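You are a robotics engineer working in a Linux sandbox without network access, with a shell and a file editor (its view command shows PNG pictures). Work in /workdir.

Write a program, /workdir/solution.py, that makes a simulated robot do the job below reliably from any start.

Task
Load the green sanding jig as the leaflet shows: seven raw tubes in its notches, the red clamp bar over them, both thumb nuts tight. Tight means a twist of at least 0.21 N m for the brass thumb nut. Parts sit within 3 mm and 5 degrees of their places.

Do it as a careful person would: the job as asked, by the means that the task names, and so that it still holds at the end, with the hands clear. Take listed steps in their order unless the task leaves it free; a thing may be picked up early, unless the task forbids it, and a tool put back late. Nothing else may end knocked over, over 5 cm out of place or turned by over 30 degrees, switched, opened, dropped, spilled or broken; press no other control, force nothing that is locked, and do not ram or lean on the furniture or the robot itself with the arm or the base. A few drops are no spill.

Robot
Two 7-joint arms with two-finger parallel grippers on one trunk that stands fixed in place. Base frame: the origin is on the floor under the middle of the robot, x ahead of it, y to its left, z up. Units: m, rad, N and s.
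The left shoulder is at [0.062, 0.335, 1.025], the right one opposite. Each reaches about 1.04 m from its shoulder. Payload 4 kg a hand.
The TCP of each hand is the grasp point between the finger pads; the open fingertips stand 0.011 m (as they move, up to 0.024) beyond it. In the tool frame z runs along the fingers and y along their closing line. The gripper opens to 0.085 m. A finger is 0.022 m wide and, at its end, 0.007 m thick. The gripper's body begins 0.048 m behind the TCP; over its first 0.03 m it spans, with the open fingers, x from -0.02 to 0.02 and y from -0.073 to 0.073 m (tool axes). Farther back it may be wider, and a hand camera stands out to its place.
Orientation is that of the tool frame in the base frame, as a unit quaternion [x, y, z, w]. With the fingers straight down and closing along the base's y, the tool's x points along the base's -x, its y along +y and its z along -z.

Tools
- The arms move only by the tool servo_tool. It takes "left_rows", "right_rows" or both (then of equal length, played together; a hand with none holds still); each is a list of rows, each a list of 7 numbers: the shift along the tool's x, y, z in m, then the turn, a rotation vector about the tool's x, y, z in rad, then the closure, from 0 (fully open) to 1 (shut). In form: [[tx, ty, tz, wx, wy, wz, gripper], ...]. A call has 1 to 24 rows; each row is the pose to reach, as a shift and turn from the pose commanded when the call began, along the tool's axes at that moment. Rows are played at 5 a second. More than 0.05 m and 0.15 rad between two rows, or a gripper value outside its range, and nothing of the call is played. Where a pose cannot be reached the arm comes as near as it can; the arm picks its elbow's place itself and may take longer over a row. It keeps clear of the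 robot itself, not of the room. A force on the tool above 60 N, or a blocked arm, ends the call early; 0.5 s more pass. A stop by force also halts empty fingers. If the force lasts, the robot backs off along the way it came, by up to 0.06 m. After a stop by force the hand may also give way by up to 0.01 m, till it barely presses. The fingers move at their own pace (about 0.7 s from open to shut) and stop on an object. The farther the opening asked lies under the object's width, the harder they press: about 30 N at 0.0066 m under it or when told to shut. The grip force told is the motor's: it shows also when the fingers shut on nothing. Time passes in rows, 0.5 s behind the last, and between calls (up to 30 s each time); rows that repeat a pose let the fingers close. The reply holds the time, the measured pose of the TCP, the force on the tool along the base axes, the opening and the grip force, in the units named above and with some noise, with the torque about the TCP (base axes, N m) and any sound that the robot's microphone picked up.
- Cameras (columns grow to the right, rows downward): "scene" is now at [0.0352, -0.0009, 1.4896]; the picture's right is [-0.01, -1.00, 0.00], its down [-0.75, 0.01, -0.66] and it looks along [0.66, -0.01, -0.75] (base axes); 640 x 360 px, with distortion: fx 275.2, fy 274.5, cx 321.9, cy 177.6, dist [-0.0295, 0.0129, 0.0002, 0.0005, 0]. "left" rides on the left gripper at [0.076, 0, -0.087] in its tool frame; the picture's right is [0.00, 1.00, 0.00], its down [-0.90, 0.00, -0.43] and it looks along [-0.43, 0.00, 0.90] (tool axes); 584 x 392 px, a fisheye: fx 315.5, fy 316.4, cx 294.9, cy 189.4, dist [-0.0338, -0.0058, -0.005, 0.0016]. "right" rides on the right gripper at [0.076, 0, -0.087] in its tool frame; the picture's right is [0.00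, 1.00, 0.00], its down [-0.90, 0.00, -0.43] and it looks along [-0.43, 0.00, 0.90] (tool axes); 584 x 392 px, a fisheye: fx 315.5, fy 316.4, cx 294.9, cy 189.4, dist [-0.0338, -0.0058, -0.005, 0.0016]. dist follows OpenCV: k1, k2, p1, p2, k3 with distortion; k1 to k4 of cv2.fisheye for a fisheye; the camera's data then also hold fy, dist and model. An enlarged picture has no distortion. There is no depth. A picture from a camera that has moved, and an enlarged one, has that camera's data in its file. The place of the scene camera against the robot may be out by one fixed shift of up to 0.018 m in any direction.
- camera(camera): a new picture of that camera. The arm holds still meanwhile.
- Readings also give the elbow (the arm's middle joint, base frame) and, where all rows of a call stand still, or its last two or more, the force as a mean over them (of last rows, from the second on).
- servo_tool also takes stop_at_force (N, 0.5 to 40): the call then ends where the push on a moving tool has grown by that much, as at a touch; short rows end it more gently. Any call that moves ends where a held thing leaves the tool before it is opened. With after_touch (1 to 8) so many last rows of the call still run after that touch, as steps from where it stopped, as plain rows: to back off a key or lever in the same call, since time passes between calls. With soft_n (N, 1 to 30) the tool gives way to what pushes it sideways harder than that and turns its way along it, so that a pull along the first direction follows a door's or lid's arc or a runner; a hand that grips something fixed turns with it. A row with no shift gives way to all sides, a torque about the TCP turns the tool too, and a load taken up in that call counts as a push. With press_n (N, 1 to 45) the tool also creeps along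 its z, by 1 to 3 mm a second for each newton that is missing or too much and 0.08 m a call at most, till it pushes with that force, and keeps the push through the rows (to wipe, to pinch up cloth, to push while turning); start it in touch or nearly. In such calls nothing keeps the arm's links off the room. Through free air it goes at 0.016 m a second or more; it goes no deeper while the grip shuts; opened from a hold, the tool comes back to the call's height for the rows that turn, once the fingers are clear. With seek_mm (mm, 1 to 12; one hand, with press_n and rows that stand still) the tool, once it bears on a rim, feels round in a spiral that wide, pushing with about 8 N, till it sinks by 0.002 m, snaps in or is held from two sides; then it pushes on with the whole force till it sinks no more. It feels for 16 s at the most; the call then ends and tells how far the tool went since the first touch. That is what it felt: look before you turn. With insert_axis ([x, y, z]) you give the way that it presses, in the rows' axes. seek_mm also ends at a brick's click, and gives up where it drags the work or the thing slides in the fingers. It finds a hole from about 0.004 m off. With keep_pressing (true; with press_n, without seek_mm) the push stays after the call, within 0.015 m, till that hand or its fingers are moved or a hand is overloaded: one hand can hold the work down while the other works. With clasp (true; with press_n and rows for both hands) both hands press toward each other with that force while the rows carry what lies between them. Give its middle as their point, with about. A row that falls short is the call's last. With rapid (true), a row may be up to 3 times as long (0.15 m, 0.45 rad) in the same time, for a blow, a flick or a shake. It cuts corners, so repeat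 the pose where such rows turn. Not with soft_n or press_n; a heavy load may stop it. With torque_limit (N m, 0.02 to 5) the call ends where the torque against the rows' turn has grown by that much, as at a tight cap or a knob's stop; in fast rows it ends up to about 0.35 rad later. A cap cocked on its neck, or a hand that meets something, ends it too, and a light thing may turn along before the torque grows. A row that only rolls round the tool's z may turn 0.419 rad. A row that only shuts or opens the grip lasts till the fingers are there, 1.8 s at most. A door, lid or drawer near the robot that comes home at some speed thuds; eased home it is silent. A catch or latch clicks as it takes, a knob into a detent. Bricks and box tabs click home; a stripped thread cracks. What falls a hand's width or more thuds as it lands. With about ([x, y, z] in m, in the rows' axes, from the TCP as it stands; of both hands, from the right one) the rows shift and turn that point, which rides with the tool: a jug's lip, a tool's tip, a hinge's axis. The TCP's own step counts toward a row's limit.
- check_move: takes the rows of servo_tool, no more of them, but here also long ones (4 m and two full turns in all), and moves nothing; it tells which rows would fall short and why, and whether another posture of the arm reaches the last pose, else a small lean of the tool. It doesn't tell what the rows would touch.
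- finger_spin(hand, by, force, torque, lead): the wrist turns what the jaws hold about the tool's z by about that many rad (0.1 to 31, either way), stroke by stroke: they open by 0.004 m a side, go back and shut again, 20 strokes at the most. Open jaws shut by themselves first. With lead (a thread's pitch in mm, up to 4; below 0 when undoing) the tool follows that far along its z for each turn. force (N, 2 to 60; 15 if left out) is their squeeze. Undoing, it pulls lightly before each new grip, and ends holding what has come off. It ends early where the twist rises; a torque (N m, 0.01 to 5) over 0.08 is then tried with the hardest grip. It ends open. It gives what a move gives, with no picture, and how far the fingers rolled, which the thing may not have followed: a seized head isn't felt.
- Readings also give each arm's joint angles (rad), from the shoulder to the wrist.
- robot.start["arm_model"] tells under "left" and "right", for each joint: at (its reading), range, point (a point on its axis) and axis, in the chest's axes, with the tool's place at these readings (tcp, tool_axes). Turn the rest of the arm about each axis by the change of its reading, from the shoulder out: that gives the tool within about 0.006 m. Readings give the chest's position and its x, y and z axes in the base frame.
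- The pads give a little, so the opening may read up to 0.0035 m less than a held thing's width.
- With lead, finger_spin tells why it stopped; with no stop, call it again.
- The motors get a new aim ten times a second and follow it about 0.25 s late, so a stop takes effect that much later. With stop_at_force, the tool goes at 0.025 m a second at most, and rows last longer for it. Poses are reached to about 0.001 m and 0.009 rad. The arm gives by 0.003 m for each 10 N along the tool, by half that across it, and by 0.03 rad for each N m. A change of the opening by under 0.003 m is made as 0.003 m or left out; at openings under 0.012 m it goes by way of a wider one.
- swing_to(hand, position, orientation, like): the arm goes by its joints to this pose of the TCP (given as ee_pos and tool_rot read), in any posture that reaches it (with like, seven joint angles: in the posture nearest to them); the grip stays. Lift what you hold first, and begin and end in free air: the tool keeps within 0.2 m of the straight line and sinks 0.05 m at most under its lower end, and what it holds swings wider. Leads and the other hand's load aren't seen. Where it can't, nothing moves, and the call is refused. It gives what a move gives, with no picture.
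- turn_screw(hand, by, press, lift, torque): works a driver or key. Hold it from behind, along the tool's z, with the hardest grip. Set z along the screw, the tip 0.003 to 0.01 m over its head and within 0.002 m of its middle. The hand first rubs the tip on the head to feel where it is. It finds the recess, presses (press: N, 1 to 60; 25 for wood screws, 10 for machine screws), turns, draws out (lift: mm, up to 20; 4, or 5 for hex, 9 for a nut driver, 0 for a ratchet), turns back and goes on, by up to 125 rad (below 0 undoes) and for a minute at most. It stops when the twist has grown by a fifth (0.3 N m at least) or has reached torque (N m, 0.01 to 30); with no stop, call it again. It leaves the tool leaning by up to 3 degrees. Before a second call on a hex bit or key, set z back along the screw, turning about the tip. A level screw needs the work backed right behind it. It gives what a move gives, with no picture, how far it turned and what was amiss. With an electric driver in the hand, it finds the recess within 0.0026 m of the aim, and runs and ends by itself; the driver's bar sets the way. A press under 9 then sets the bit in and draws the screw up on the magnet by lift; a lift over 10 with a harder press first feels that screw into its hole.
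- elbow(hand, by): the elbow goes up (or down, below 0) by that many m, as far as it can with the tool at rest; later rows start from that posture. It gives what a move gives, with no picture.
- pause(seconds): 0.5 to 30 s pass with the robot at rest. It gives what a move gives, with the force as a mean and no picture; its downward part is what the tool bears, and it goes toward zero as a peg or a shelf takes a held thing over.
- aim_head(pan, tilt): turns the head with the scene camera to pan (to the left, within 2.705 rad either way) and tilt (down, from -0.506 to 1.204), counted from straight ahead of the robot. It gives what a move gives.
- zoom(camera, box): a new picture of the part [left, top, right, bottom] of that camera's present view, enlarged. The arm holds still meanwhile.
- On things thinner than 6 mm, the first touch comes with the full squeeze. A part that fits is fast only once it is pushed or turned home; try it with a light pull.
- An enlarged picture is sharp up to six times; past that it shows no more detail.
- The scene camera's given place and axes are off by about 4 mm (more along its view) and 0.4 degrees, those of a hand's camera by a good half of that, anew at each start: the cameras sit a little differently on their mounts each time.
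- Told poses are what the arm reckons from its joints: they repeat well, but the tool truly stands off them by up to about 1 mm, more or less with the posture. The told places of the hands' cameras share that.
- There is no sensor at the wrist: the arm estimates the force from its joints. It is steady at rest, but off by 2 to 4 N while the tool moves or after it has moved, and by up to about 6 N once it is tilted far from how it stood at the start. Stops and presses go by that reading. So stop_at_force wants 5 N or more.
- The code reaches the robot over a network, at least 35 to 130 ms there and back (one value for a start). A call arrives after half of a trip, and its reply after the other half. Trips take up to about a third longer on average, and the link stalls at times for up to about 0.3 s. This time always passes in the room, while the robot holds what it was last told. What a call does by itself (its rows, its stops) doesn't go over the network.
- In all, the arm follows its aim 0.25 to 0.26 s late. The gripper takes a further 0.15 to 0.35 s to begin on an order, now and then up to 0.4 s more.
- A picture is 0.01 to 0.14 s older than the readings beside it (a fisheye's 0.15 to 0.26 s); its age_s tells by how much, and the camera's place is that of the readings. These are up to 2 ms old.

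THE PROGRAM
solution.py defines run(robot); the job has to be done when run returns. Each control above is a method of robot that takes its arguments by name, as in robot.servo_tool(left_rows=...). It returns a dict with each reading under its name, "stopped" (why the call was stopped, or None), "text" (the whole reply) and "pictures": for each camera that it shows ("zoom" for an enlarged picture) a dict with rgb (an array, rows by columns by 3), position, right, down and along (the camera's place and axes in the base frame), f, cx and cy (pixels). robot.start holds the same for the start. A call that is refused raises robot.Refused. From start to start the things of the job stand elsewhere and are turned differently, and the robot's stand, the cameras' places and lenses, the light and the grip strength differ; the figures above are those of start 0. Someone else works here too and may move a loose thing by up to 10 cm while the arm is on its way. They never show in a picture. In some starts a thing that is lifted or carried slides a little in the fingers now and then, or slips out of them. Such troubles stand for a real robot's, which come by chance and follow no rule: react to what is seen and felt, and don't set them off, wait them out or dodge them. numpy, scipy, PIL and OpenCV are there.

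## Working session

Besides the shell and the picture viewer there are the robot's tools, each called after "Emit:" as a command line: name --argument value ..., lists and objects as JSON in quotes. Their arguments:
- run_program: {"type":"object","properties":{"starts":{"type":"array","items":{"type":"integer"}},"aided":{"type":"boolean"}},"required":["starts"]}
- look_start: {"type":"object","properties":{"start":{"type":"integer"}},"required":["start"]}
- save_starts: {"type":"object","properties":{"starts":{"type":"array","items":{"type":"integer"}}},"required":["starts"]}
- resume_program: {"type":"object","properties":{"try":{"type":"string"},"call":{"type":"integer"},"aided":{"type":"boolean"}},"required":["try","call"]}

Start 0 reads:
clock: 0.0
left_ee_pos: [0.3734, 0.0484, 1.0319]
left_tool_rot: [0.0, 1.0, -0.001, 0.0]
left_force: [0.0, 0.0, 0.0]
left_moment: [0.0, 0.0, 0.0]
left_finger_gap: 0.0853
left_grasp_force: 0.0
left_joint angles: [0.401, 0.323, -0.449, 1.553, 0.143, 1.299, 2.272]
left_elbow: [0.1832, 0.2849, 1.425]
right_ee_pos: [0.4585, -0.2924, 1.0373]
right_tool_rot: [0.0, 1.0, 0.001, 0.001]
right_force: [0.0, 0.0, 0.0]
right_moment: [0.0, 0.0, 0.0]
right_finger_gap: 0.0853
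right_grasp_force: 0.0
right_joint angles: [-0.764, 0.658, -1.499, 1.59, 0.658, 1.51, 2.381]
right_elbow: [0.2339, -0.5131, 1.361]
chest position: [0.0001, 0.0001, 1.0248]
chest axes: [[1.0, 0.0, 0.0], [0.0, 1.0, 0.0], [0.0, 0.0, 1.0]]
head pan, tilt: [-0.01, 0.845]
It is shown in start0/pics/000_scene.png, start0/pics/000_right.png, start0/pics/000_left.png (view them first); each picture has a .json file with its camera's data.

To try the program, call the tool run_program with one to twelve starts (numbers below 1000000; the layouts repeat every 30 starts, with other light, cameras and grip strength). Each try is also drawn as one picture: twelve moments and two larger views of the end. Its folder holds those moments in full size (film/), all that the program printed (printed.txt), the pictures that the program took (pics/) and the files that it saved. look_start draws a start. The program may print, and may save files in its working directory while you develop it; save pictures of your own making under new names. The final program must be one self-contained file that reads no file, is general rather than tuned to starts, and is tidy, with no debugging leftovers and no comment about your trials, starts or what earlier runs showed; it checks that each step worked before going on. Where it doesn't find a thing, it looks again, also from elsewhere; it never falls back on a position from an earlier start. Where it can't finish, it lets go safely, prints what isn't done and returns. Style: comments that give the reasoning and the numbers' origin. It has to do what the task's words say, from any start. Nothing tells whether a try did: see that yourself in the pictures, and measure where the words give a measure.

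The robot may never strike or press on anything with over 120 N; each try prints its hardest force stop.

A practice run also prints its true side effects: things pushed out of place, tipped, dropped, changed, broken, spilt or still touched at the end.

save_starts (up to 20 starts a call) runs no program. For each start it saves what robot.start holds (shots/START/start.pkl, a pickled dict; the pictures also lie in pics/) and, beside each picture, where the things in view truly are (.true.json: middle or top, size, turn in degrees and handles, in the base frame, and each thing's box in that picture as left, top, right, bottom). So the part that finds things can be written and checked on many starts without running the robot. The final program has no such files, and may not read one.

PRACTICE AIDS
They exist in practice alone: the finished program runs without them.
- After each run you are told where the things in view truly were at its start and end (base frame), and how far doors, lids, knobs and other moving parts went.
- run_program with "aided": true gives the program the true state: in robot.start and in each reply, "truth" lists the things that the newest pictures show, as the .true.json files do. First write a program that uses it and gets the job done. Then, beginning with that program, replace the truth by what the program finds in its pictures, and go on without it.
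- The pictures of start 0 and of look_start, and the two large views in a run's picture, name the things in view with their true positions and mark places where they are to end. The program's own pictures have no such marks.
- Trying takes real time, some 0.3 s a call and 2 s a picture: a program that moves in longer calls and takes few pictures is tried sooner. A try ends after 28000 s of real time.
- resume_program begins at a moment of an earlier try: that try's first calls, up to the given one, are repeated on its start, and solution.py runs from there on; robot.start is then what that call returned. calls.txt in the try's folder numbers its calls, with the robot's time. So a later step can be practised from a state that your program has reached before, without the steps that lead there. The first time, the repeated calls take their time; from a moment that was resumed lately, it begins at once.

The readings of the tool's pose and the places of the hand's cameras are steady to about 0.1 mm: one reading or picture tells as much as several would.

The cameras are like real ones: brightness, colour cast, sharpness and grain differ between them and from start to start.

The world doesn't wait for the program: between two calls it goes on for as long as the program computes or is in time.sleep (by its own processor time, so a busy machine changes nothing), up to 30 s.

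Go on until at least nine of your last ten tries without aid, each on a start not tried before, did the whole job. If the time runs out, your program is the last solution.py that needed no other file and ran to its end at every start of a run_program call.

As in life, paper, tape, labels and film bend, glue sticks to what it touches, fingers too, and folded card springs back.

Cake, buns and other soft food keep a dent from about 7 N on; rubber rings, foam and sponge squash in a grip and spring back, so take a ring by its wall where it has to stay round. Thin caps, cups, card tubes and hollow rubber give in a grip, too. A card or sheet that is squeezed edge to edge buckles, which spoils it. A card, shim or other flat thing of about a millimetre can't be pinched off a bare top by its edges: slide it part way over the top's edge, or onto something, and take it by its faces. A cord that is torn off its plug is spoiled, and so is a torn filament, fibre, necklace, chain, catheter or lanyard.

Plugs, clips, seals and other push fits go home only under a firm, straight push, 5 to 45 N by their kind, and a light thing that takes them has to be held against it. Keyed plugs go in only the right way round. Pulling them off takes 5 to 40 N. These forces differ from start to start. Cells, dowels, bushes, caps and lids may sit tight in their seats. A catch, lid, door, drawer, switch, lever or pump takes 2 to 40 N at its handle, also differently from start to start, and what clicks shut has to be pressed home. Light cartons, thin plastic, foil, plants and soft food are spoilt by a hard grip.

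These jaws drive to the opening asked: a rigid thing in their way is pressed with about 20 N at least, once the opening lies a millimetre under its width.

```bash
cd /workdir; ls -laR . | head -50; cat start0/pics/*.json; nproc; python3 -c "import cv2, scipy, numpy; print(cv2.__version__, scipy.__version__, numpy.__version__)"
```

```text
.:
total 16
drwxr-xr-x  4 agent agent 4096 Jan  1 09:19 .
drwxr-xr-x 22 root  root  4096 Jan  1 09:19 ..
drwxr-xr-x  2 agent agent 4096 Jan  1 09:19 pics
drwxr-xr-x  3 agent agent 4096 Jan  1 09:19 start0

./pics:
total 8
drwxr-xr-x 2 agent agent 4096 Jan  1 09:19 .
drwxr-xr-x 4 agent agent 4096 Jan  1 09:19 ..

./start0:
total 12
drwxr-xr-x 3 agent agent 4096 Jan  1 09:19 .
drwxr-xr-x 4 agent agent 4096 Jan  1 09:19 ..
drwxr-xr-x 2 agent agent 4096 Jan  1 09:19 pics

./start0/pics:
total 912
drwxr-xr-x 2 agent agent   4096 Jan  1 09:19 .
drwxr-xr-x 3 agent agent   4096 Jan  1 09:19 ..
-rw-r--r-- 1 agent agent    273 Jan  1  1970 000_left.json
-rw-r--r-- 1 agent agent 309882 Jan  1  1970 000_left.png
-rw-r--r-- 1 agent agent    272 Jan  1  1970 000_right.json
-rw-r--r-- 1 agent agent 272485 Jan  1  1970 000_right.png
-rw-r--r-- 1 agent agent    276 Jan  1  1970 000_scene.json
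-rw-r--r-- 1 agent agent 327516 Jan  1  1970 000_scene.png
{"position": [0.2975, 0.0481, 1.1186], "right": [0.0007, 1.0, -0.0008], "down": [0.9027, -0.0003, 0.4305], "along": [0.4305, -0.001, -0.9027], "f": 315.5, "cx": 294.9, "cy": 189.4, "fy": 316.4, "dist": [-0.0338, -0.0058, -0.005, 0.0016], "model": "fisheye", "age_s": 0.229}{"position": [0.3839, -0.293, 1.1249], "right": [0.0019, 1.0, 0.0017], "down": [0.9022, -0.0024, 0.4314], "along": [0.4314, 0.0007, -0.9022], "f": 315.5, "cx": 294.9, "cy": 189.4, "fy": 316.4, "dist": [-0.0338, -0.0058, -0.005, 0.0016], "model": "fisheye", "age_s": 0.243}{"position": [0.0352, -0.0009, 1.4896], "right": [-0.0102, -0.9999, 0.0], "down": [-0.7482, 0.0076, -0.6634], "along": [0.6634, -0.0068, -0.7482], "f": 275.2, "cx": 321.9, "cy": 177.6, "fy": 274.5, "dist": [-0.0295, 0.0129, 0.0002, 0.0005, 0], "model": "radial", "age_s": 0.1}2
4.12.0 1.16.1 2.3.5
```

View /workdir/start0/pics/000_scene.png

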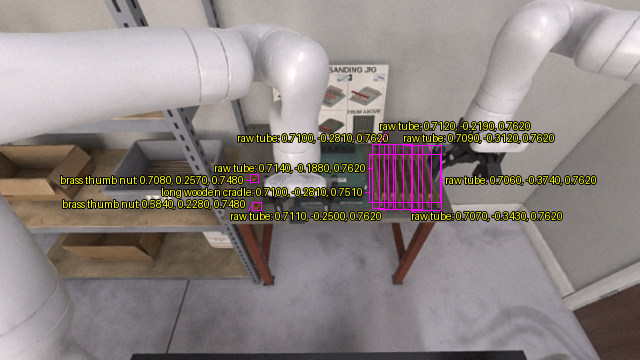

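View /workdir/start0/pics/000_right.png

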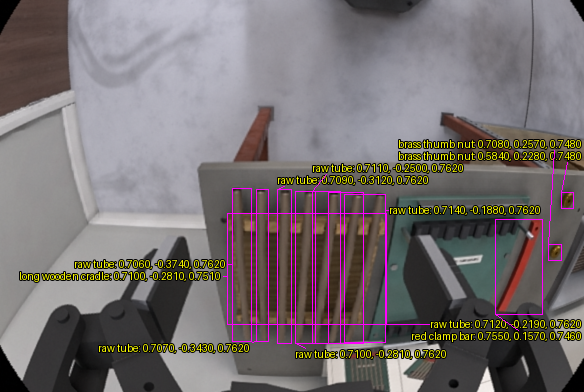

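View /workdir/start0/pics/000_left.png

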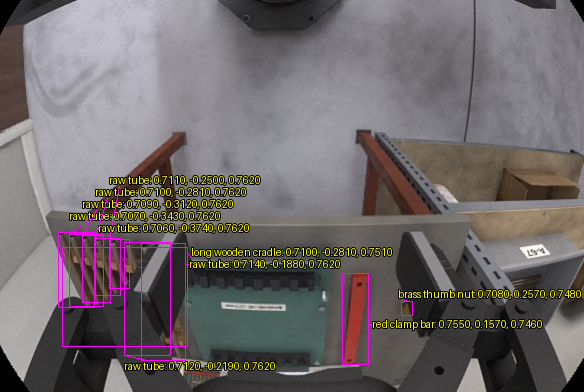

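Emit:
save_starts --starts '[0,1,2,3,4,5,6,7,8,9,10,11,12,13,14,15,16,17,18,19]'

```text
shots/0: start.pkl, pics/000_scene.true.json, pics/000_right.true.json, pics/000_left.true.json
shots/1: start.pkl, pics/000_scene.true.json, pics/000_right.true.json, pics/000_left.true.json
shots/2: start.pkl, pics/000_scene.true.json, pics/000_right.true.json, pics/000_left.true.json
shots/3: start.pkl, pics/000_scene.true.json, pics/000_right.true.json, pics/000_left.true.json
shots/4: start.pkl, pics/000_scene.true.json, pics/000_right.true.json, pics/000_left.true.json
shots/5: start.pkl, pics/000_scene.true.json, pics/000_right.true.json, pics/000_left.true.json
shots/6: start.pkl, pics/000_scene.true.json, pics/000_right.true.json, pics/000_left.true.json
shots/7: start.pkl, pics/000_scene.true.json, pics/000_right.true.json, pics/000_left.true.json
shots/8: start.pkl, pics/000_scene.true.json, pics/000_right.true.json, pics/000_left.true.json
shots/9: start.pkl, pics/000_scene.true.json, pics/000_right.true.json, pics/000_left.true.json
shots/10: start.pkl, pics/000_scene.true.json, pics/000_right.true.json, pics/000_left.true.json
shots/11: start.pkl, pics/000_scene.true.json, pics/000_right.true.json, pics/000_left.true.json
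shots/12: start.pkl, pics/000_scene.true.json, pics/000_right.true.json, pics/000_left.true.json
shots/13: start.pkl, pics/000_scene.true.json, pics/000_right.true.json, pics/000_left.true.json
shots/14: start.pkl, pics/000_scene.true.json, pics/000_right.true.json, pics/000_left.true.json
shots/15: start.pkl, pics/000_scene.true.json, pics/000_right.true.json, pics/000_left.true.json
shots/16: start.pkl, pics/000_scene.true.json, pics/000_right.true.json, pics/000_left.true.json
shots/17: start.pkl, pics/000_scene.true.json, pics/000_right.true.json, pics/000_left.true.json
shots/18: start.pkl, pics/000_scene.true.json, pics/000_right.true.json, pics/000_left.true.json
shots/19: start.pkl, pics/000_scene.true.json, pics/000_right.true.json, pics/000_left.true.json
```

Emit:
look_start --start 1

```text
clock: 0.0
left_ee_pos: [0.4336, 0.153, 1.0837]
left_tool_rot: [0.002, 1.0, 0.001, 0.0]
left_force: [0.0, 0.0, 0.0]
left_moment: [0.0, 0.0, 0.0]
left_finger_gap: 0.0853
left_grasp_force: 0.0
left_joint angles: [-0.056, 0.316, -0.696, 1.435, 0.202, 1.464, 2.506]
left_elbow: [0.187, 0.3441, 1.4258]
right_ee_pos: [0.4987, -0.2157, 1.0398]
right_tool_rot: [0.0, 1.0, 0.0, 0.001]
right_force: [0.0, 0.0, 0.0]
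right_moment: [0.0, 0.0, 0.0]
right_finger_gap: 0.0853
right_grasp_force: 0.1
right_joint angles: [-0.382, 0.569, -1.091, 1.414, 0.503, 1.456, 2.443]
right_elbow: [0.2628, -0.421, 1.3821]
chest position: [0.0001, -0.0001, 1.0248]
chest axes: [[1.0, 0.0, 0.0], [0.0, 1.0, 0.0], [0.0, 0.0, 1.0]]
head pan, tilt: [-0.147, 1.009]
pictures: runs/002_start1/pics/000_scene.png, runs/002_start1/pics/000_right.png, runs/002_start1/pics/000_left.png
```

```bash
cd /workdir; cat shots/0/pics/000_scene.true.json; echo; cat shots/0/pics/000_right.true.json; echo; cat shots/0/pics/000_left.true.json; echo; python3 -c "
import pickle
s=pickle.load(open('shots/0/start.pkl','rb'))
for k,v in s.items():
    if k=='pictures':
        for c,p in v.items(): print(c,{a:(b if a!='rgb' else b.shape) for a,b in p.items()})
    else: print(k,':',v)
"
```

```text
{"time_s": 0.0, "things": [{"name": "raw tube", "centre": [0.706, -0.374, 0.762], "size": [0.3, 0.012, 0.012], "yaw": -2.0, "tilt": 0, "foot_top_z": [0.756, 0.768], "box": [418, 145, 441, 210]}, {"name": "raw tube", "centre": [0.707, -0.343, 0.762], "size": [0.3, 0.012, 0.012], "yaw": -2.0, "tilt": 0, "foot_top_z": [0.756, 0.768], "box": [411, 145, 431, 210]}, {"name": "raw tube", "centre": [0.709, -0.312, 0.762], "size": [0.3, 0.012, 0.012], "yaw": -2.0, "tilt": 0, "foot_top_z": [0.756, 0.768], "box": [403, 145, 422, 209]}, {"name": "raw tube", "centre": [0.71, -0.281, 0.762], "size": [0.3, 0.012, 0.012], "yaw": -2.0, "tilt": 0, "foot_top_z": [0.756, 0.768], "box": [395, 144, 412, 209]}, {"name": "raw tube", "centre": [0.711, -0.25, 0.762], "size": [0.3, 0.012, 0.012], "yaw": -2.0, "tilt": 0, "foot_top_z": [0.756, 0.768], "box": [388, 144, 403, 209]}, {"name": "raw tube", "centre": [0.712, -0.219, 0.762], "size": [0.3, 0.012, 0.012], "yaw":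 -2.0, "tilt": 0, "foot_top_z": [0.756, 0.768], "box": [379, 144, 393, 209]}, {"name": "raw tube", "centre": [0.714, -0.188, 0.762], "size": [0.3, 0.012, 0.012], "yaw": -2.0, "tilt": 0, "foot_top_z": [0.756, 0.768], "box": [372, 144, 384, 208]}, {"name": "red clamp bar", "centre": [0.755, 0.157, 0.746], "size": [0.254, 0.024, 0.012], "yaw": 2.0, "tilt": 0, "foot_top_z": [0.74, 0.752]}, {"name": "brass thumb nut", "centre": [0.584, 0.228, 0.748], "size": [0.029, 0.029, 0.016], "yaw": -80.0, "tilt": 0, "foot_top_z": [0.74, 0.756], "box": [252, 202, 261, 210]}, {"name": "brass thumb nut", "centre": [0.708, 0.257, 0.748], "size": [0.029, 0.029, 0.016], "yaw": -104.0, "tilt": 0, "foot_top_z": [0.74, 0.756], "box": [250, 174, 258, 182]}, {"name": "long wooden cradle", "centre": [0.71, -0.281, 0.751], "size": [0.208, 0.218, 0.022], "yaw": -2.0, "tilt": 0, "foot_top_z": [0.74, 0.762], "box": [369, 154, 440, 202]}]}
{"time_s": 0.0, "things": [{"name": "raw tube", "centre": [0.706, -0.374, 0.762], "size": [0.3, 0.012, 0.012], "yaw": -2.0, "tilt": 0, "foot_top_z": [0.756, 0.768], "box": [232, 188, 251, 341]}, {"name": "raw tube", "centre": [0.707, -0.343, 0.762], "size": [0.3, 0.012, 0.012], "yaw": -2.0, "tilt": 0, "foot_top_z": [0.756, 0.768], "box": [256, 189, 268, 341]}, {"name": "raw tube", "centre": [0.709, -0.312, 0.762], "size": [0.3, 0.012, 0.012], "yaw": -2.0, "tilt": 0, "foot_top_z": [0.756, 0.768], "box": [277, 189, 291, 343]}, {"name": "raw tube", "centre": [0.71, -0.281, 0.762], "size": [0.3, 0.012, 0.012], "yaw": -2.0, "tilt": 0, "foot_top_z": [0.756, 0.768], "box": [295, 191, 315, 343]}, {"name": "raw tube", "centre": [0.711, -0.25, 0.762], "size": [0.3, 0.012, 0.012], "yaw": -2.0, "tilt": 0, "foot_top_z": [0.756, 0.768], "box": [312, 191, 340, 343]}, {"name": "raw tube",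 "centre": [0.712, -0.219, 0.762], "size": [0.3, 0.012, 0.012], "yaw": -2.0, "tilt": 0, "foot_top_z": [0.756, 0.768], "box": [328, 192, 363, 343]}, {"name": "raw tube", "centre": [0.714, -0.188, 0.762], "size": [0.3, 0.012, 0.012], "yaw": -2.0, "tilt": 0, "foot_top_z": [0.756, 0.768], "box": [344, 194, 385, 342]}, {"name": "red clamp bar", "centre": [0.755, 0.157, 0.746], "size": [0.254, 0.024, 0.012], "yaw": 2.0, "tilt": 0, "foot_top_z": [0.74, 0.752], "box": [495, 219, 542, 314]}, {"name": "brass thumb nut", "centre": [0.584, 0.228, 0.748], "size": [0.029, 0.029, 0.016], "yaw": -80.0, "tilt": 0, "foot_top_z": [0.74, 0.756], "box": [561, 192, 573, 208]}, {"name": "brass thumb nut", "centre": [0.708, 0.257, 0.748], "size": [0.029, 0.029, 0.016], "yaw": -104.0, "tilt": 0, "foot_top_z": [0.74, 0.756], "box": [548, 244, 561, 260]}, {"name": "long wooden cradle", "centre": [0.71, -0.281, 0.751], "size": [0.208, 0.218, 0.022], "yaw": -2.0, "tilt": 0, "foot_top_z": [0.74, 0.762], "box": [227, 213, 386, 324]}]}
{"time_s": 0.0, "things": [{"name": "raw tube", "centre": [0.706, -0.374, 0.762], "size": [0.3, 0.012, 0.012], "yaw": -2.0, "tilt": 0, "foot_top_z": [0.756, 0.768], "box": [58, 232, 94, 307]}, {"name": "raw tube", "centre": [0.707, -0.343, 0.762], "size": [0.3, 0.012, 0.012], "yaw": -2.0, "tilt": 0, "foot_top_z": [0.756, 0.768], "box": [69, 234, 103, 306]}, {"name": "raw tube", "centre": [0.709, -0.312, 0.762], "size": [0.3, 0.012, 0.012], "yaw": -2.0, "tilt": 0, "foot_top_z": [0.756, 0.768], "box": [82, 235, 110, 302]}, {"name": "raw tube", "centre": [0.71, -0.281, 0.762], "size": [0.3, 0.012, 0.012], "yaw": -2.0, "tilt": 0, "foot_top_z": [0.756, 0.768], "box": [95, 238, 120, 295]}, {"name": "raw tube", "centre": [0.711, -0.25, 0.762], "size": [0.3, 0.012, 0.012], "yaw":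 -2.0, "tilt": 0, "foot_top_z": [0.756, 0.768], "box": [109, 239, 129, 288]}, {"name": "raw tube", "centre": [0.712, -0.219, 0.762], "size": [0.3, 0.012, 0.012], "yaw": -2.0, "tilt": 0, "foot_top_z": [0.756, 0.768], "box": [124, 242, 170, 355]}, {"name": "raw tube", "centre": [0.714, -0.188, 0.762], "size": [0.3, 0.012, 0.012], "yaw": -2.0, "tilt": 0, "foot_top_z": [0.756, 0.768], "box": [141, 243, 185, 360]}, {"name": "red clamp bar", "centre": [0.755, 0.157, 0.746], "size": [0.254, 0.024, 0.012], "yaw": 2.0, "tilt": 0, "foot_top_z": [0.74, 0.752], "box": [342, 273, 368, 364]}, {"name": "brass thumb nut", "centre": [0.584, 0.228, 0.748], "size": [0.029, 0.029, 0.016], "yaw": -80.0, "tilt": 0, "foot_top_z": [0.74, 0.756]}, {"name": "brass thumb nut", "centre": [0.708, 0.257, 0.748], "size": [0.029, 0.029, 0.016], "yaw": -104.0, "tilt": 0, "foot_top_z": [0.74, 0.756], "box": [401, 301, 412, 315]}, {"name": "long wooden cradle", "centre": [0.71, -0.281, 0.751], "size": [0.208, 0.218, 0.022], "yaw": -2.0, "tilt": 0, "foot_top_z": [0.74, 0.762], "box": [62, 247, 187, 346]}]}
stopped : None
text : clock: 0.0
left_ee_pos: [0.3734, 0.0484, 1.0319]
left_tool_rot: [0.0, 1.0, -0.001, 0.0]
left_force: [0.0, 0.0, 0.0]
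left_moment: [0.0, 0.0, 0.0]
left_finger_gap: 0.0853
left_grasp_force: 0.0
left_joint angles: [0.401, 0.323, -0.449, 1.553, 0.143, 1.299, 2.272]
left_elbow: [0.1832, 0.2849, 1.425]
right_ee_pos: [0.4585, -0.2924, 1.0373]
right_tool_rot: [0.0, 1.0, 0.001, 0.001]
right_force: [0.0, 0.0, 0.0]
right_moment: [0.0, 0.0, 0.0]
right_finger_gap: 0.0853
right_grasp_force: 0.0
right_joint angles: [-0.764, 0.658, -1.499, 1.59, 0.658, 1.51, 2.381]
right_elbow: [0.2339, -0.5131, 1.361]
chest position: [0.0001, 0.0001, 1.0248]
chest axes: [[1.0, 0.0, 0.0], [0.0, 1.0, 0.0], [0.0, 0.0, 1.0]]
head pan, tilt: [-0.01, 0.845]
clock : 0.0
left_ee_pos : [0.3734, 0.0484, 1.0319]
left_tool_rot : [0.0, 1.0, -0.001, 0.0]
left_force : [0.0, 0.0, 0.0]
left_moment : [0.0, 0.0, 0.0]
left_finger_gap : 0.0853
left_grasp_force : 0.0
left_joint angles : [0.401, 0.323, -0.449, 1.553, 0.143, 1.299, 2.272]
left_elbow : [0.1832, 0.2849, 1.425]
right_ee_pos : [0.4585, -0.2924, 1.0373]
right_tool_rot : [0.0, 1.0, 0.001, 0.001]
right_force : [0.0, 0.0, 0.0]
right_moment : [0.0, 0.0, 0.0]
right_finger_gap : 0.0853
right_grasp_force : 0.0
right_joint angles : [-0.764, 0.658, -1.499, 1.59, 0.658, 1.51, 2.381]
right_elbow : [0.2339, -0.5131, 1.361]
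chest position : [0.0001, 0.0001, 1.0248]
chest axes : [[1.0, 0.0, 0.0], [0.0, 1.0, 0.0], [0.0, 0.0, 1.0]]
head pan, tilt : [-0.01, 0.845]
scene {'position': array([ 3.5200e-02, -9.0000e-04,  1.4896e+00]), 'right': array([-0.0102, -0.9999,  0.    ]), 'down': array([-0.7482,  0.0076, -0.6634]), 'along': array([ 0.6634, -0.0068, -0.7482]), 'f': 275.2, 'cx': 321.9, 'cy': 177.6, 'fy': 274.5, 'dist': array([-0.0295,  0.0129,  0.0002,  0.0005,  0.    ]), 'model': 'radial', 'age_s': 0.1, 'rgb': (360, 640, 3)}
right {'position': array([ 0.3839, -0.293 ,  1.1249]), 'right': array([0.0019, 1.    , 0.0017]), 'down': array([ 0.9022, -0.0024,  0.4314]), 'along': array([ 4.314e-01,  7.000e-04, -9.022e-01]), 'f': 315.5, 'cx': 294.9, 'cy': 189.4, 'fy': 316.4, 'dist': array([-0.0338, -0.0058, -0.005 ,  0.0016]), 'model': 'fisheye', 'age_s': 0.243, 'rgb': (392, 584, 3)}
left {'position': array([0.2975, 0.0481, 1.1186]), 'right': array([ 7.e-04,  1.e+00, -8.e-04]), 'down': array([ 9.027e-01, -3.000e-04,  4.305e-01]), 'along': array([ 0.4305, -0.001 , -0.9027]), 'f': 315.5, 'cx': 294.9, 'cy': 189.4, 'fy': 316.4, 'dist': array([-0.0338, -0.0058, -0.005 ,  0.0016]), 'model': 'fisheye', 'age_s': 0.229, 'rgb': (392, 584, 3)}
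arm_model : {'left': {'at': [0.40143, 0.32201, -0.4489, 1.55282, 0.14277, 1.29818, 2.27277], 'range': [[-3.05433, 3.05433], [-2.19911, 2.19911], [-3.05433, 3.05433], [0.03491, 2.53073], [-3.05433, 3.05433], [-2.04204, 2.04204], [-3.05433, 3.05433]], 'point': [[0.06, 0.33, -0.1284], [0.0621, 0.3349, 0.0], [0.1259, 0.3148, 0.1996], [0.1825, 0.2845, 0.4], [0.3076, 0.1269, 0.345], [0.3733, 0.0489, 0.3166], [0.3733, 0.0486, 0.1492]], 'axis': [[0.0, 0.0, -1.0], [0.3908, 0.9205, 0.0], [0.2914, -0.1237, 0.9486], [0.731, 0.6684, -0.1374], [0.6222, -0.7355, -0.268], [0.7634, 0.6459, -0.0004], [0.0005, -0.0012, -1.0]], 'slides': [False, False, False, False, False, False, False], 'tcp': [0.3734, 0.0484, 0.0071], 'tool_axes': [[-1.0, -0.0002, -0.0005], [-0.0002, 1.0, -0.0012], [0.0005, -0.0012, -1.0]]}, 'right': {'at': [-0.76515, 0.65851, -1.49889, 1.58982, 0.65781, 1.50971, 2.3808], 'range': [[-3.05433, 3.05433], [-2.19911, 2.19911], [-3.05433, 3.05433], [0.03491, 2.53073], [-3.05433, 3.05433], [-2.04204, 2.04204], [-3.05433, 3.05433]], 'point': [[0.06, -0.33, -0.1284], [0.0563, -0.3339, 0.0], [0.1447, -0.4277, 0.1664], [0.2343, -0.513, 0.3367], [0.3817, -0.3658, 0.3283], [0.4582, -0.2928, 0.322], [0.4584, -0.2925, 0.1546]], 'axis': [[0.0, 0.0, 1.0], [0.6927, 0.7212, 0.0], [-0.4414, 0.4239, -0.7909], [-0.5192, 0.5983, 0.6104], [-0.7234, -0.6879, 0.059], [-0.6891, 0.7247, 0.0001], [-0.0014, -0.0014, 1.0]], 'slides': [False, False, False, False, False, False, False], 'tcp': [0.4586, -0.2923, 0.0125], 'tool_axes': [[-1.0, 0.0006, -0.0014], [0.0006, 1.0, 0.0014], [0.0014, 0.0014, -1.0]]}}
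```

```bash
cd /workdir; mkdir -p tmp; python3 -c "
from PIL import Image
for j in range(2):
    W=Image.new('RGB',(640*3,360*4))
    for i in range(10):
        W.paste(Image.open(f'shots/{i+10*j}/pics/000_scene.png'),((i%3)*640,(i//3)*360))
    W.save(f'tmp/m{j}.png')
"
```

```text
(no output)
```

View /workdir/tmp/m0.png

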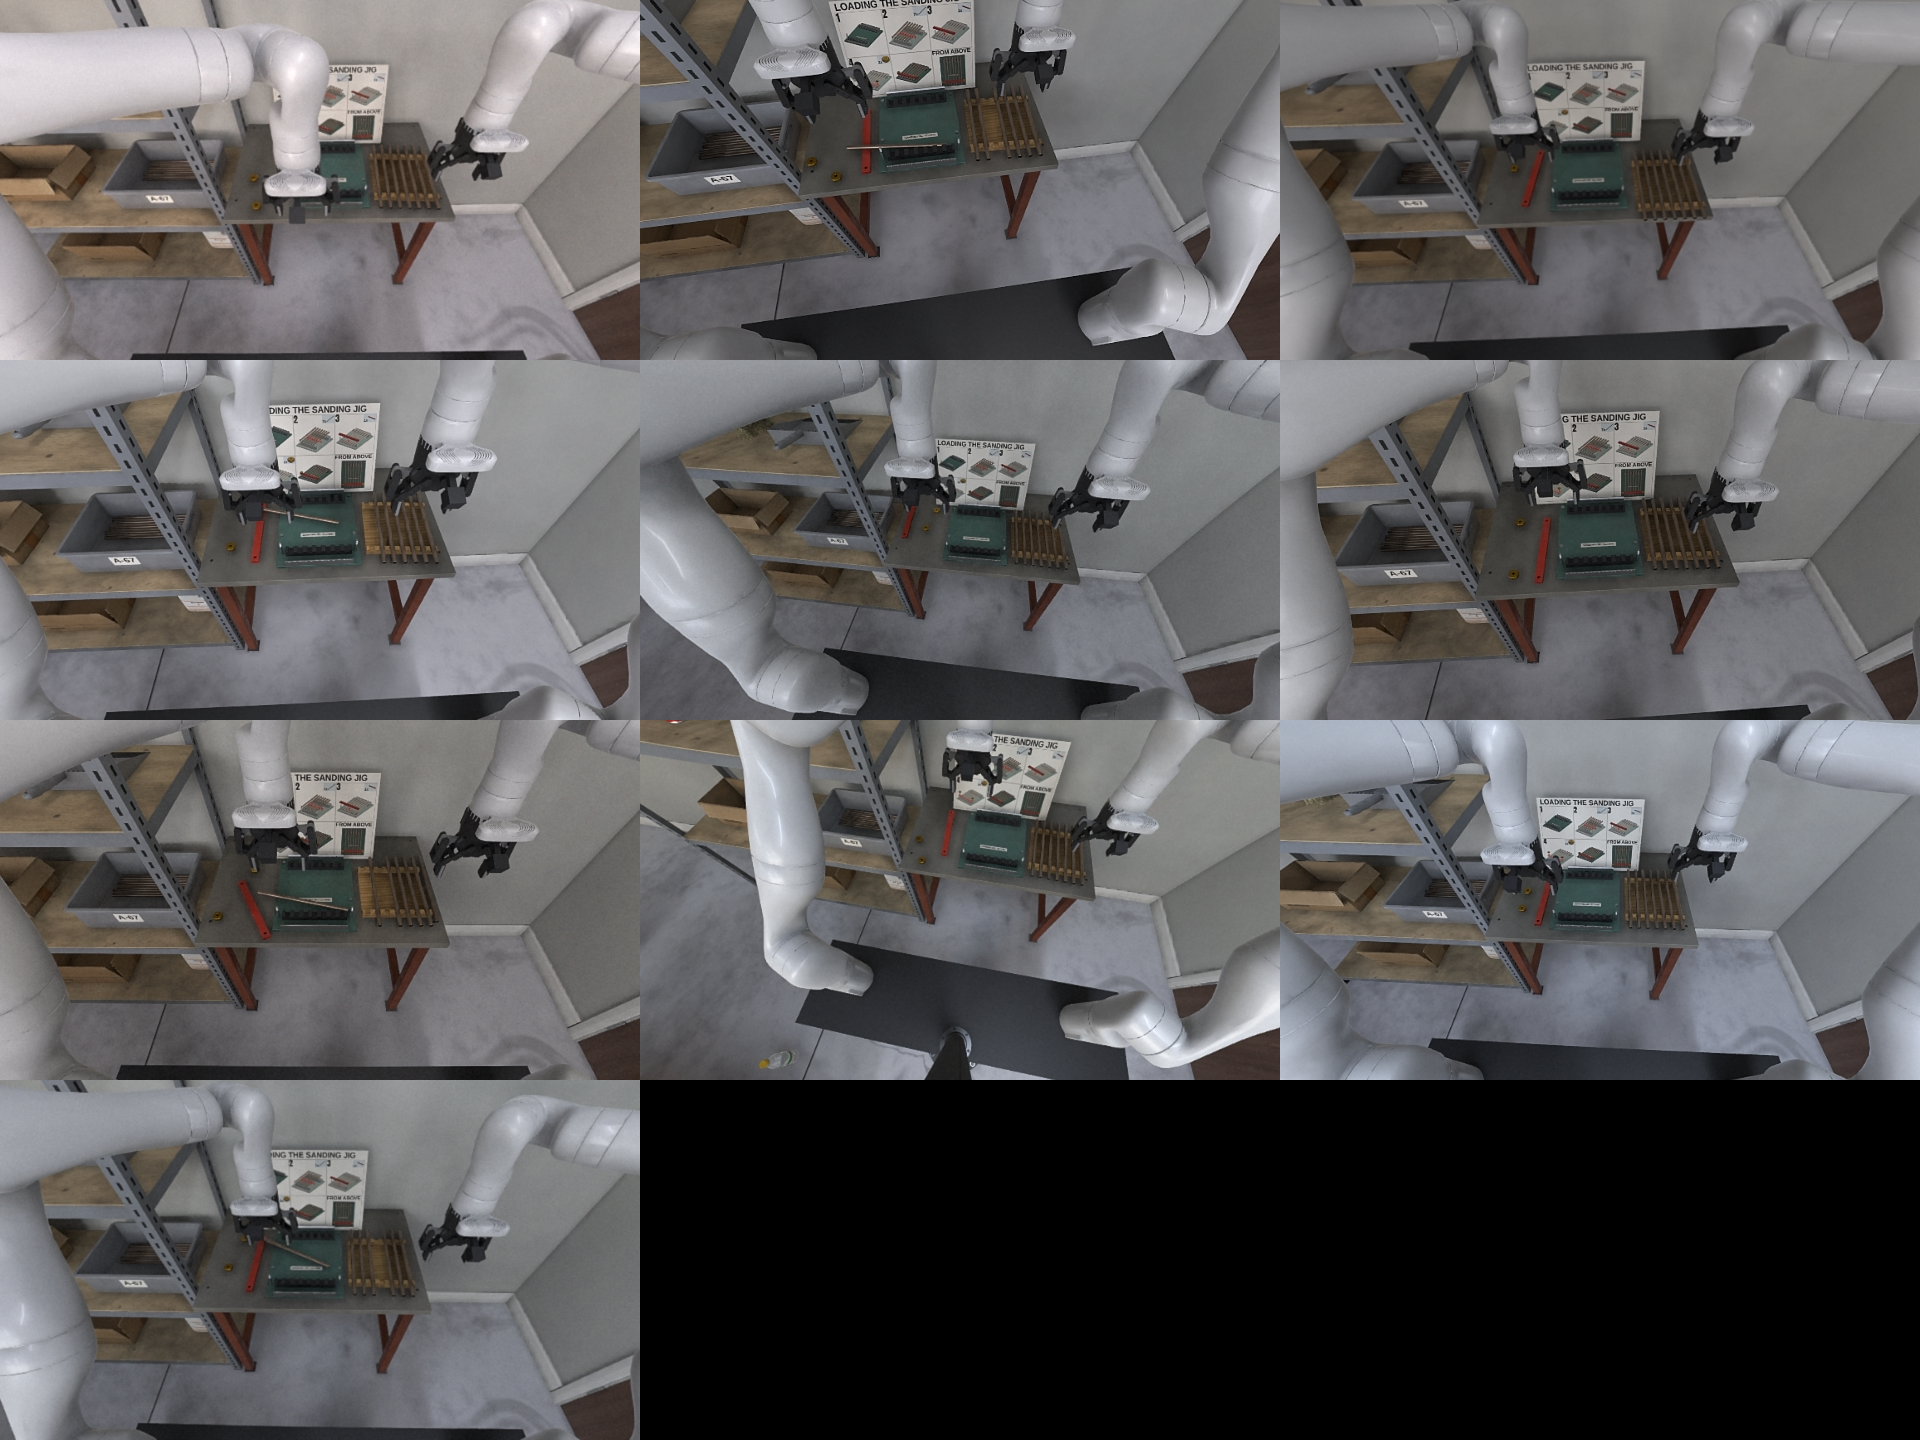

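View /workdir/tmp/m1.png

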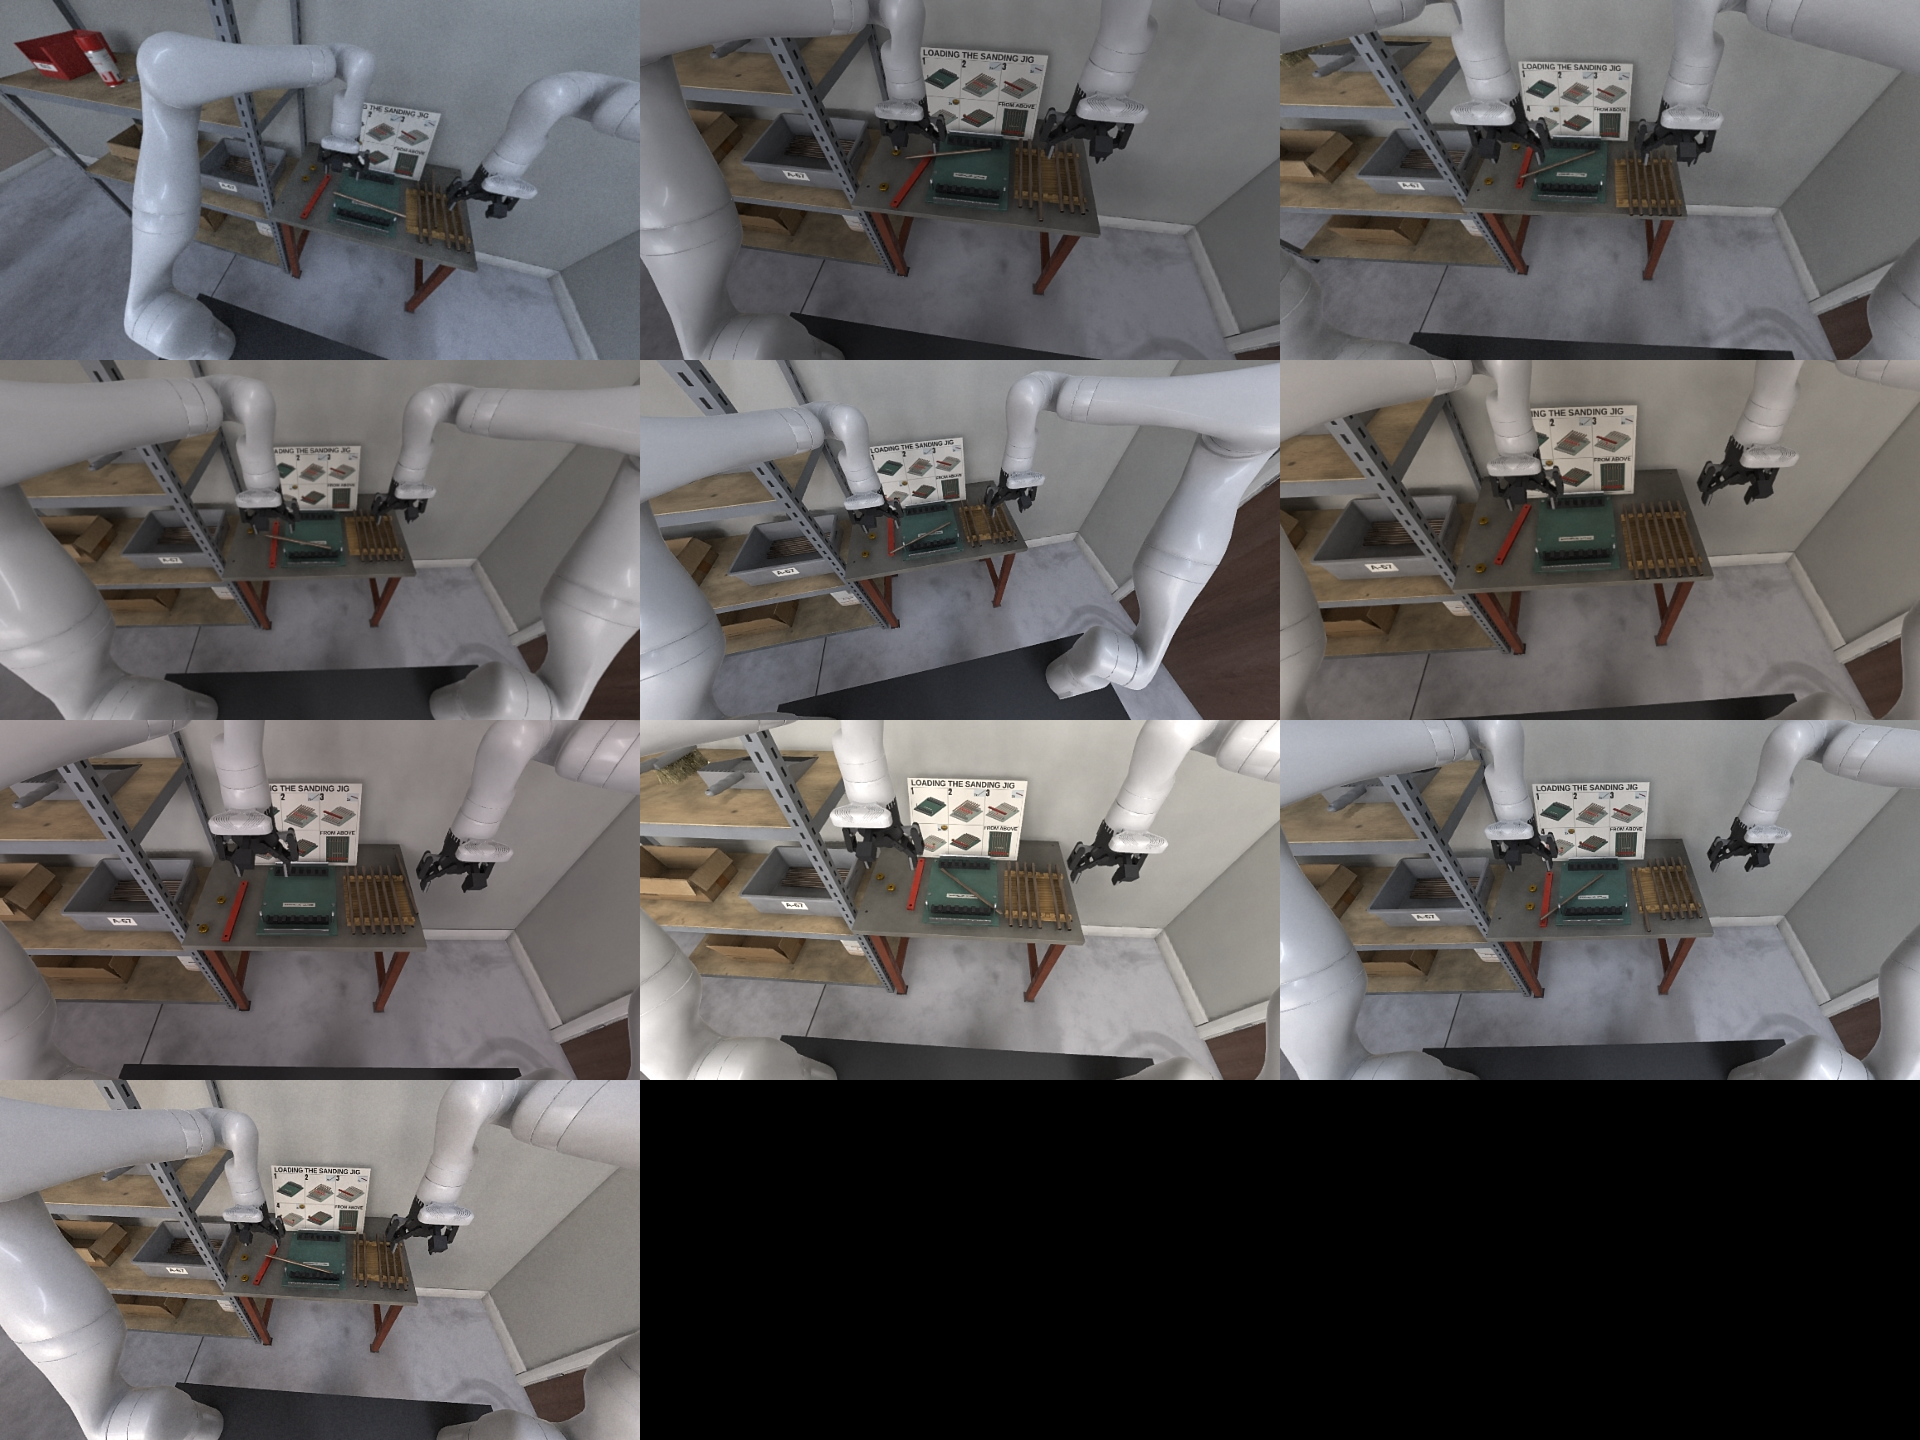

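```bash
cd /workdir; python3 -c "
import json,pickle
for i in range(20):
    th={}
    for c in ['scene','left','right']:
        for t in json.load(open(f'shots/{i}/pics/000_{c}.true.json'))['things']:
            th[(t['name'],tuple(t.get('centre',t.get('top',[]))))]=t
    print('---',i)
    tubes=[t for k,t in th.items() if k[0]=='raw tube']
    print('  tubes',len(tubes),[(t['centre'],t['yaw'],t['tilt']) for t in (tubes[0],tubes[-1])], [(t['centre'],t['yaw'],t['tilt']) for t in tubes if abs(t['yaw']-sorted(x['yaw'] for x in tubes)[3])>3])
    for k,t in th.items():
        if k[0]!='raw tube': print('  ',k[0],k[1],t['yaw'],t['size'] if i<2 or 'jig' in k[0] else '')
"
```

```text
--- 0
  tubes 7 [([0.706, -0.374, 0.762], -2.0, 0), ([0.714, -0.188, 0.762], -2.0, 0)] []
   red clamp bar (0.755, 0.157, 0.746) 2.0 [0.254, 0.024, 0.012]
   brass thumb nut (0.584, 0.228, 0.748) -80.0 [0.029, 0.029, 0.016]
   brass thumb nut (0.708, 0.257, 0.748) -104.0 [0.029, 0.029, 0.016]
   long wooden cradle (0.71, -0.281, 0.751) -2.0 [0.208, 0.218, 0.022]
--- 1
  tubes 7 [([0.661, -0.327, 0.762], -3.0, 0), ([0.669, -0.141, 0.762], -3.0, 0)] [([0.61, 0.1, 0.758], -96.0, 1)]
   red clamp bar (0.66, 0.195, 0.746) -179.0 [0.254, 0.024, 0.012]
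   brass thumb nut (0.593, 0.355, 0.748) 20.0 [0.029, 0.029, 0.016]
   brass thumb nut (0.528, 0.277, 0.748) 109.0 [0.029, 0.029, 0.016]
   long wooden cradle (0.665, -0.234, 0.751) -3.0 [0.208, 0.218, 0.022]
--- 2
  tubes 7 [([0.618, -0.334, 0.762], 0.0, 0), ([0.618, -0.148, 0.762], 0.0, 0)] []
   red clamp bar (0.674, 0.223, 0.746) -7.0 
   brass thumb nut (0.804, 0.304, 0.748) 6.0 
   brass thumb nut (0.712, 0.298, 0.748) 115.0 
   long wooden cradle (0.618, -0.241, 0.751) 0.0 
   leaflet (0.919, 0.028, 0.885) -90.0 
--- 3
  tubes 7 [([0.66, -0.375, 0.762], -3.0, 0), ([0.73, 0.053, 0.757], -106.0, 0)] [([0.73, 0.053, 0.757], -106.0, 0)]
   red clamp bar (0.676, 0.169, 0.746) -1.0 
   brass thumb nut (0.608, 0.25, 0.748) 18.0 
   brass thumb nut (0.772, 0.242, 0.748) -157.0 
   long wooden cradle (0.665, -0.282, 0.751) -3.0 
--- 4
  tubes 7 [([0.674, -0.325, 0.762], -2.0, 0), ([0.678, -0.139, 0.762], -2.0, 0)] []
   red clamp bar (0.75, 0.342, 0.746) 3.0 
   brass thumb nut (0.683, 0.253, 0.748) 118.0 
   brass thumb nut (0.799, 0.226, 0.748) 114.0 
--- 5
  tubes 7 [([0.677, -0.373, 0.762], -2.0, 0), ([0.683, -0.187, 0.762], -2.0, 0)] []
   red clamp bar (0.645, 0.151, 0.746) -3.0 
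   brass thumb nut (0.756, 0.234, 0.748) 6.0 
   brass thumb nut (0.547, 0.23, 0.748) -175.0 
   long wooden cradle (0.68, -0.28, 0.751) -2.0 
   leaflet (0.919, -0.022, 0.885) -90.0 
--- 6
  tubes 7 [([0.685, -0.323, 0.762], 0.0, 0), ([0.634, 0.07, 0.759], -103.0, 2)] [([0.712, -0.356, 0.746], 178.0, 0), ([0.634, 0.07, 0.759], -103.0, 2)]
   red clamp bar (0.614, 0.227, 0.746) 27.0 
   brass thumb nut (0.785, 0.244, 0.748) -134.0 
   brass thumb nut (0.578, 0.331, 0.748) 83.0 
   long wooden cradle (0.685, -0.23, 0.751) 0.0 
--- 7
  tubes 7 [([0.671, -0.372, 0.762], -2.0, 0), ([0.678, -0.186, 0.762], -2.0, 0)] []
   red clamp bar (0.701, 0.18, 0.746) 4.0 
   brass thumb nut (0.635, 0.29, 0.748) 102.0 
   brass thumb nut (0.53, 0.249, 0.748) -154.0 
   long wooden cradle (0.675, -0.279, 0.751) -2.0 
--- 8
  tubes 7 [([0.685, -0.273, 0.762], 0.0, 0), ([0.685, -0.087, 0.762], 0.0, 0)] []
   red clamp bar (0.67, 0.25, 0.746) -1.0 
   brass thumb nut (0.613, 0.325, 0.748) 67.0 
   brass thumb nut (0.704, 0.325, 0.748) -91.0 
   long wooden cradle (0.685, -0.18, 0.751) 0.0 
--- 9
  tubes 7 [([0.675, -0.271, 0.762], -1.0, 0), ([0.679, -0.085, 0.762], -1.0, 0)] [([0.72, 0.132, 0.757], 62.0, 0)]
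   red clamp bar (0.675, 0.258, 0.746) -2.0 
   brass thumb nut (0.644, 0.351, 0.748) -169.0 
   brass thumb nut (0.788, 0.321, 0.748) -68.0 
   long wooden cradle (0.677, -0.178, 0.751) -1.0 
   leaflet (0.919, 0.078, 0.885) -90.0 
--- 10
  tubes 7 [([0.679, -0.334, 0.762], 3.0, 0), ([0.646, 0.018, 0.756], 82.0, 0)] [([0.646, 0.018, 0.756], 82.0, 0)]
   red clamp bar (0.639, 0.232, 0.746) -8.0 
   brass thumb nut (0.714, 0.308, 0.748) -6.0 
   brass thumb nut (0.789, 0.299, 0.748) -153.0 
   long wooden cradle (0.674, -0.241, 0.751) 3.0 
   leaflet (0.919, 0.028, 0.885) -90.0 
--- 11
  tubes 7 [([0.685, -0.273, 0.762], 0.0, 0), ([0.685, -0.087, 0.762], 0.0, 0)] [([0.645, -0.149, 0.762], 180.0, 0), ([0.733, 0.164, 0.758], -74.0, 1)]
   red clamp bar (0.618, 0.262, 0.746) -17.0 
   brass thumb nut (0.562, 0.348, 0.748) -9.0 
   brass thumb nut (0.721, 0.352, 0.748) 100.0 
   long wooden cradle (0.685, -0.18, 0.751) 0.0 
   leaflet (0.919, 0.078, 0.885) -90.0 
--- 12
  tubes 7 [([0.676, -0.236, 0.762], 2.0, 0), ([0.739, 0.18, 0.759], -60.0, 2)] [([0.739, 0.18, 0.759], -60.0, 2)]
   red clamp bar (0.757, 0.311, 0.746) 0.0 
   brass thumb nut (0.649, 0.425, 0.748) -64.0 
   brass thumb nut (0.835, 0.371, 0.748) 141.0 
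   long wooden cradle (0.672, -0.143, 0.751) 2.0 
--- 13
  tubes 7 [([0.685, -0.323, 0.762], 0.0, 0), ([0.65, 0.098, 0.757], 74.0, 0)] [([0.65, 0.098, 0.757], 74.0, 0)]
   red clamp bar (0.654, 0.196, 0.746) -178.0 
   brass thumb nut (0.793, 0.277, 0.748) 116.0 
   brass thumb nut (0.725, 0.31, 0.748) -32.0 
   long wooden cradle (0.685, -0.23, 0.751) 0.0 
--- 14
  tubes 7 [([0.717, -0.38, 0.762], -2.0, 0), ([0.723, -0.194, 0.762], -2.0, 0)] [([0.677, 0.017, 0.757], 114.0, 0)]
   red clamp bar (0.743, 0.153, 0.746) 1.0 
   brass thumb nut (0.639, 0.258, 0.748) 176.0 
   brass thumb nut (0.735, 0.234, 0.748) 164.0 
   long wooden cradle (0.72, -0.287, 0.751) -2.0 
--- 15
  tubes 7 [([0.628, -0.327, 0.762], 1.0, 0), ([0.626, -0.141, 0.762], 1.0, 0)] []
   red clamp bar (0.687, 0.23, 0.746) -16.0 
   brass thumb nut (0.74, 0.337, 0.748) -44.0 
   brass thumb nut (0.549, 0.311, 0.748) -66.0 
   long wooden cradle (0.627, -0.234, 0.751) 1.0 
   leaflet (0.919, 0.028, 0.885) -90.0 
--- 16
  tubes 7 [([0.763, -0.307, 0.746], 4.0, 0), ([0.671, -0.096, 0.762], 1.0, 0)] []
   red clamp bar (0.629, 0.291, 0.746) -3.0 
   brass thumb nut (0.664, 0.349, 0.748) 99.0 
   brass thumb nut (0.544, 0.376, 0.748) 58.0 
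   long wooden cradle (0.673, -0.189, 0.751) 1.0 
--- 17
  tubes 7 [([0.663, -0.327, 0.762], -2.0, 0), ([0.669, -0.141, 0.762], -2.0, 0)] [([0.67, 0.002, 0.756], 48.0, 0)]
   red clamp bar (0.705, 0.202, 0.746) -1.0 
   brass thumb nut (0.67, 0.29, 0.748) 23.0 
   brass thumb nut (0.724, 0.344, 0.748) 147.0 
   long wooden cradle (0.666, -0.234, 0.751) -2.0 
--- 18
  tubes 7 [([0.686, -0.33, 0.762], 2.0, 0), ([0.636, -0.147, 0.762], -177.0, 0)] [([0.65, 0.098, 0.757], -46.0, 0), ([0.636, -0.147, 0.762], -177.0, 0)]
   red clamp bar (0.651, 0.199, 0.746) 1.0 
   brass thumb nut (0.693, 0.255, 0.748) -115.0 
   brass thumb nut (0.608, 0.252, 0.748) 122.0 
   long wooden cradle (0.682, -0.237, 0.751) 2.0 
--- 19
  tubes 7 [([0.677, -0.284, 0.762], -2.0, 0), ([0.685, -0.098, 0.762], -2.0, 0)] [([0.635, 0.154, 0.759], 76.0, 1)]
   red clamp bar (0.652, 0.287, 0.746) -11.0 
   brass thumb nut (0.66, 0.392, 0.748) 158.0 
   brass thumb nut (0.552, 0.359, 0.748) 142.0 
   long wooden cradle (0.681, -0.191, 0.751) -2.0 
```

View /workdir/runs/002_start1/pics/000_scene.png

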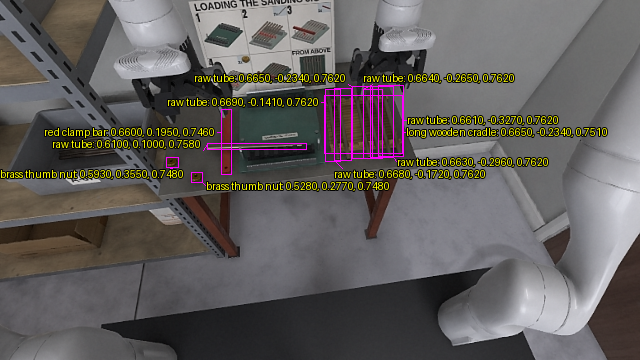

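Emit:
save_starts --starts '[20,21,22,23,24,25,26,27,28,29]'

```text
shots/20: start.pkl, pics/000_scene.true.json, pics/000_right.true.json, pics/000_left.true.json
shots/21: start.pkl, pics/000_scene.true.json, pics/000_right.true.json, pics/000_left.true.json
shots/22: start.pkl, pics/000_scene.true.json, pics/000_right.true.json, pics/000_left.true.json
shots/23: start.pkl, pics/000_scene.true.json, pics/000_right.true.json, pics/000_left.true.json
shots/24: start.pkl, pics/000_scene.true.json, pics/000_right.true.json, pics/000_left.true.json
shots/25: start.pkl, pics/000_scene.true.json, pics/000_right.true.json, pics/000_left.true.json
shots/26: start.pkl, pics/000_scene.true.json, pics/000_right.true.json, pics/000_left.true.json
shots/27: start.pkl, pics/000_scene.true.json, pics/000_right.true.json, pics/000_left.true.json
shots/28: start.pkl, pics/000_scene.true.json, pics/000_right.true.json, pics/000_left.true.json
shots/29: start.pkl, pics/000_scene.true.json, pics/000_right.true.json, pics/000_left.true.json
```

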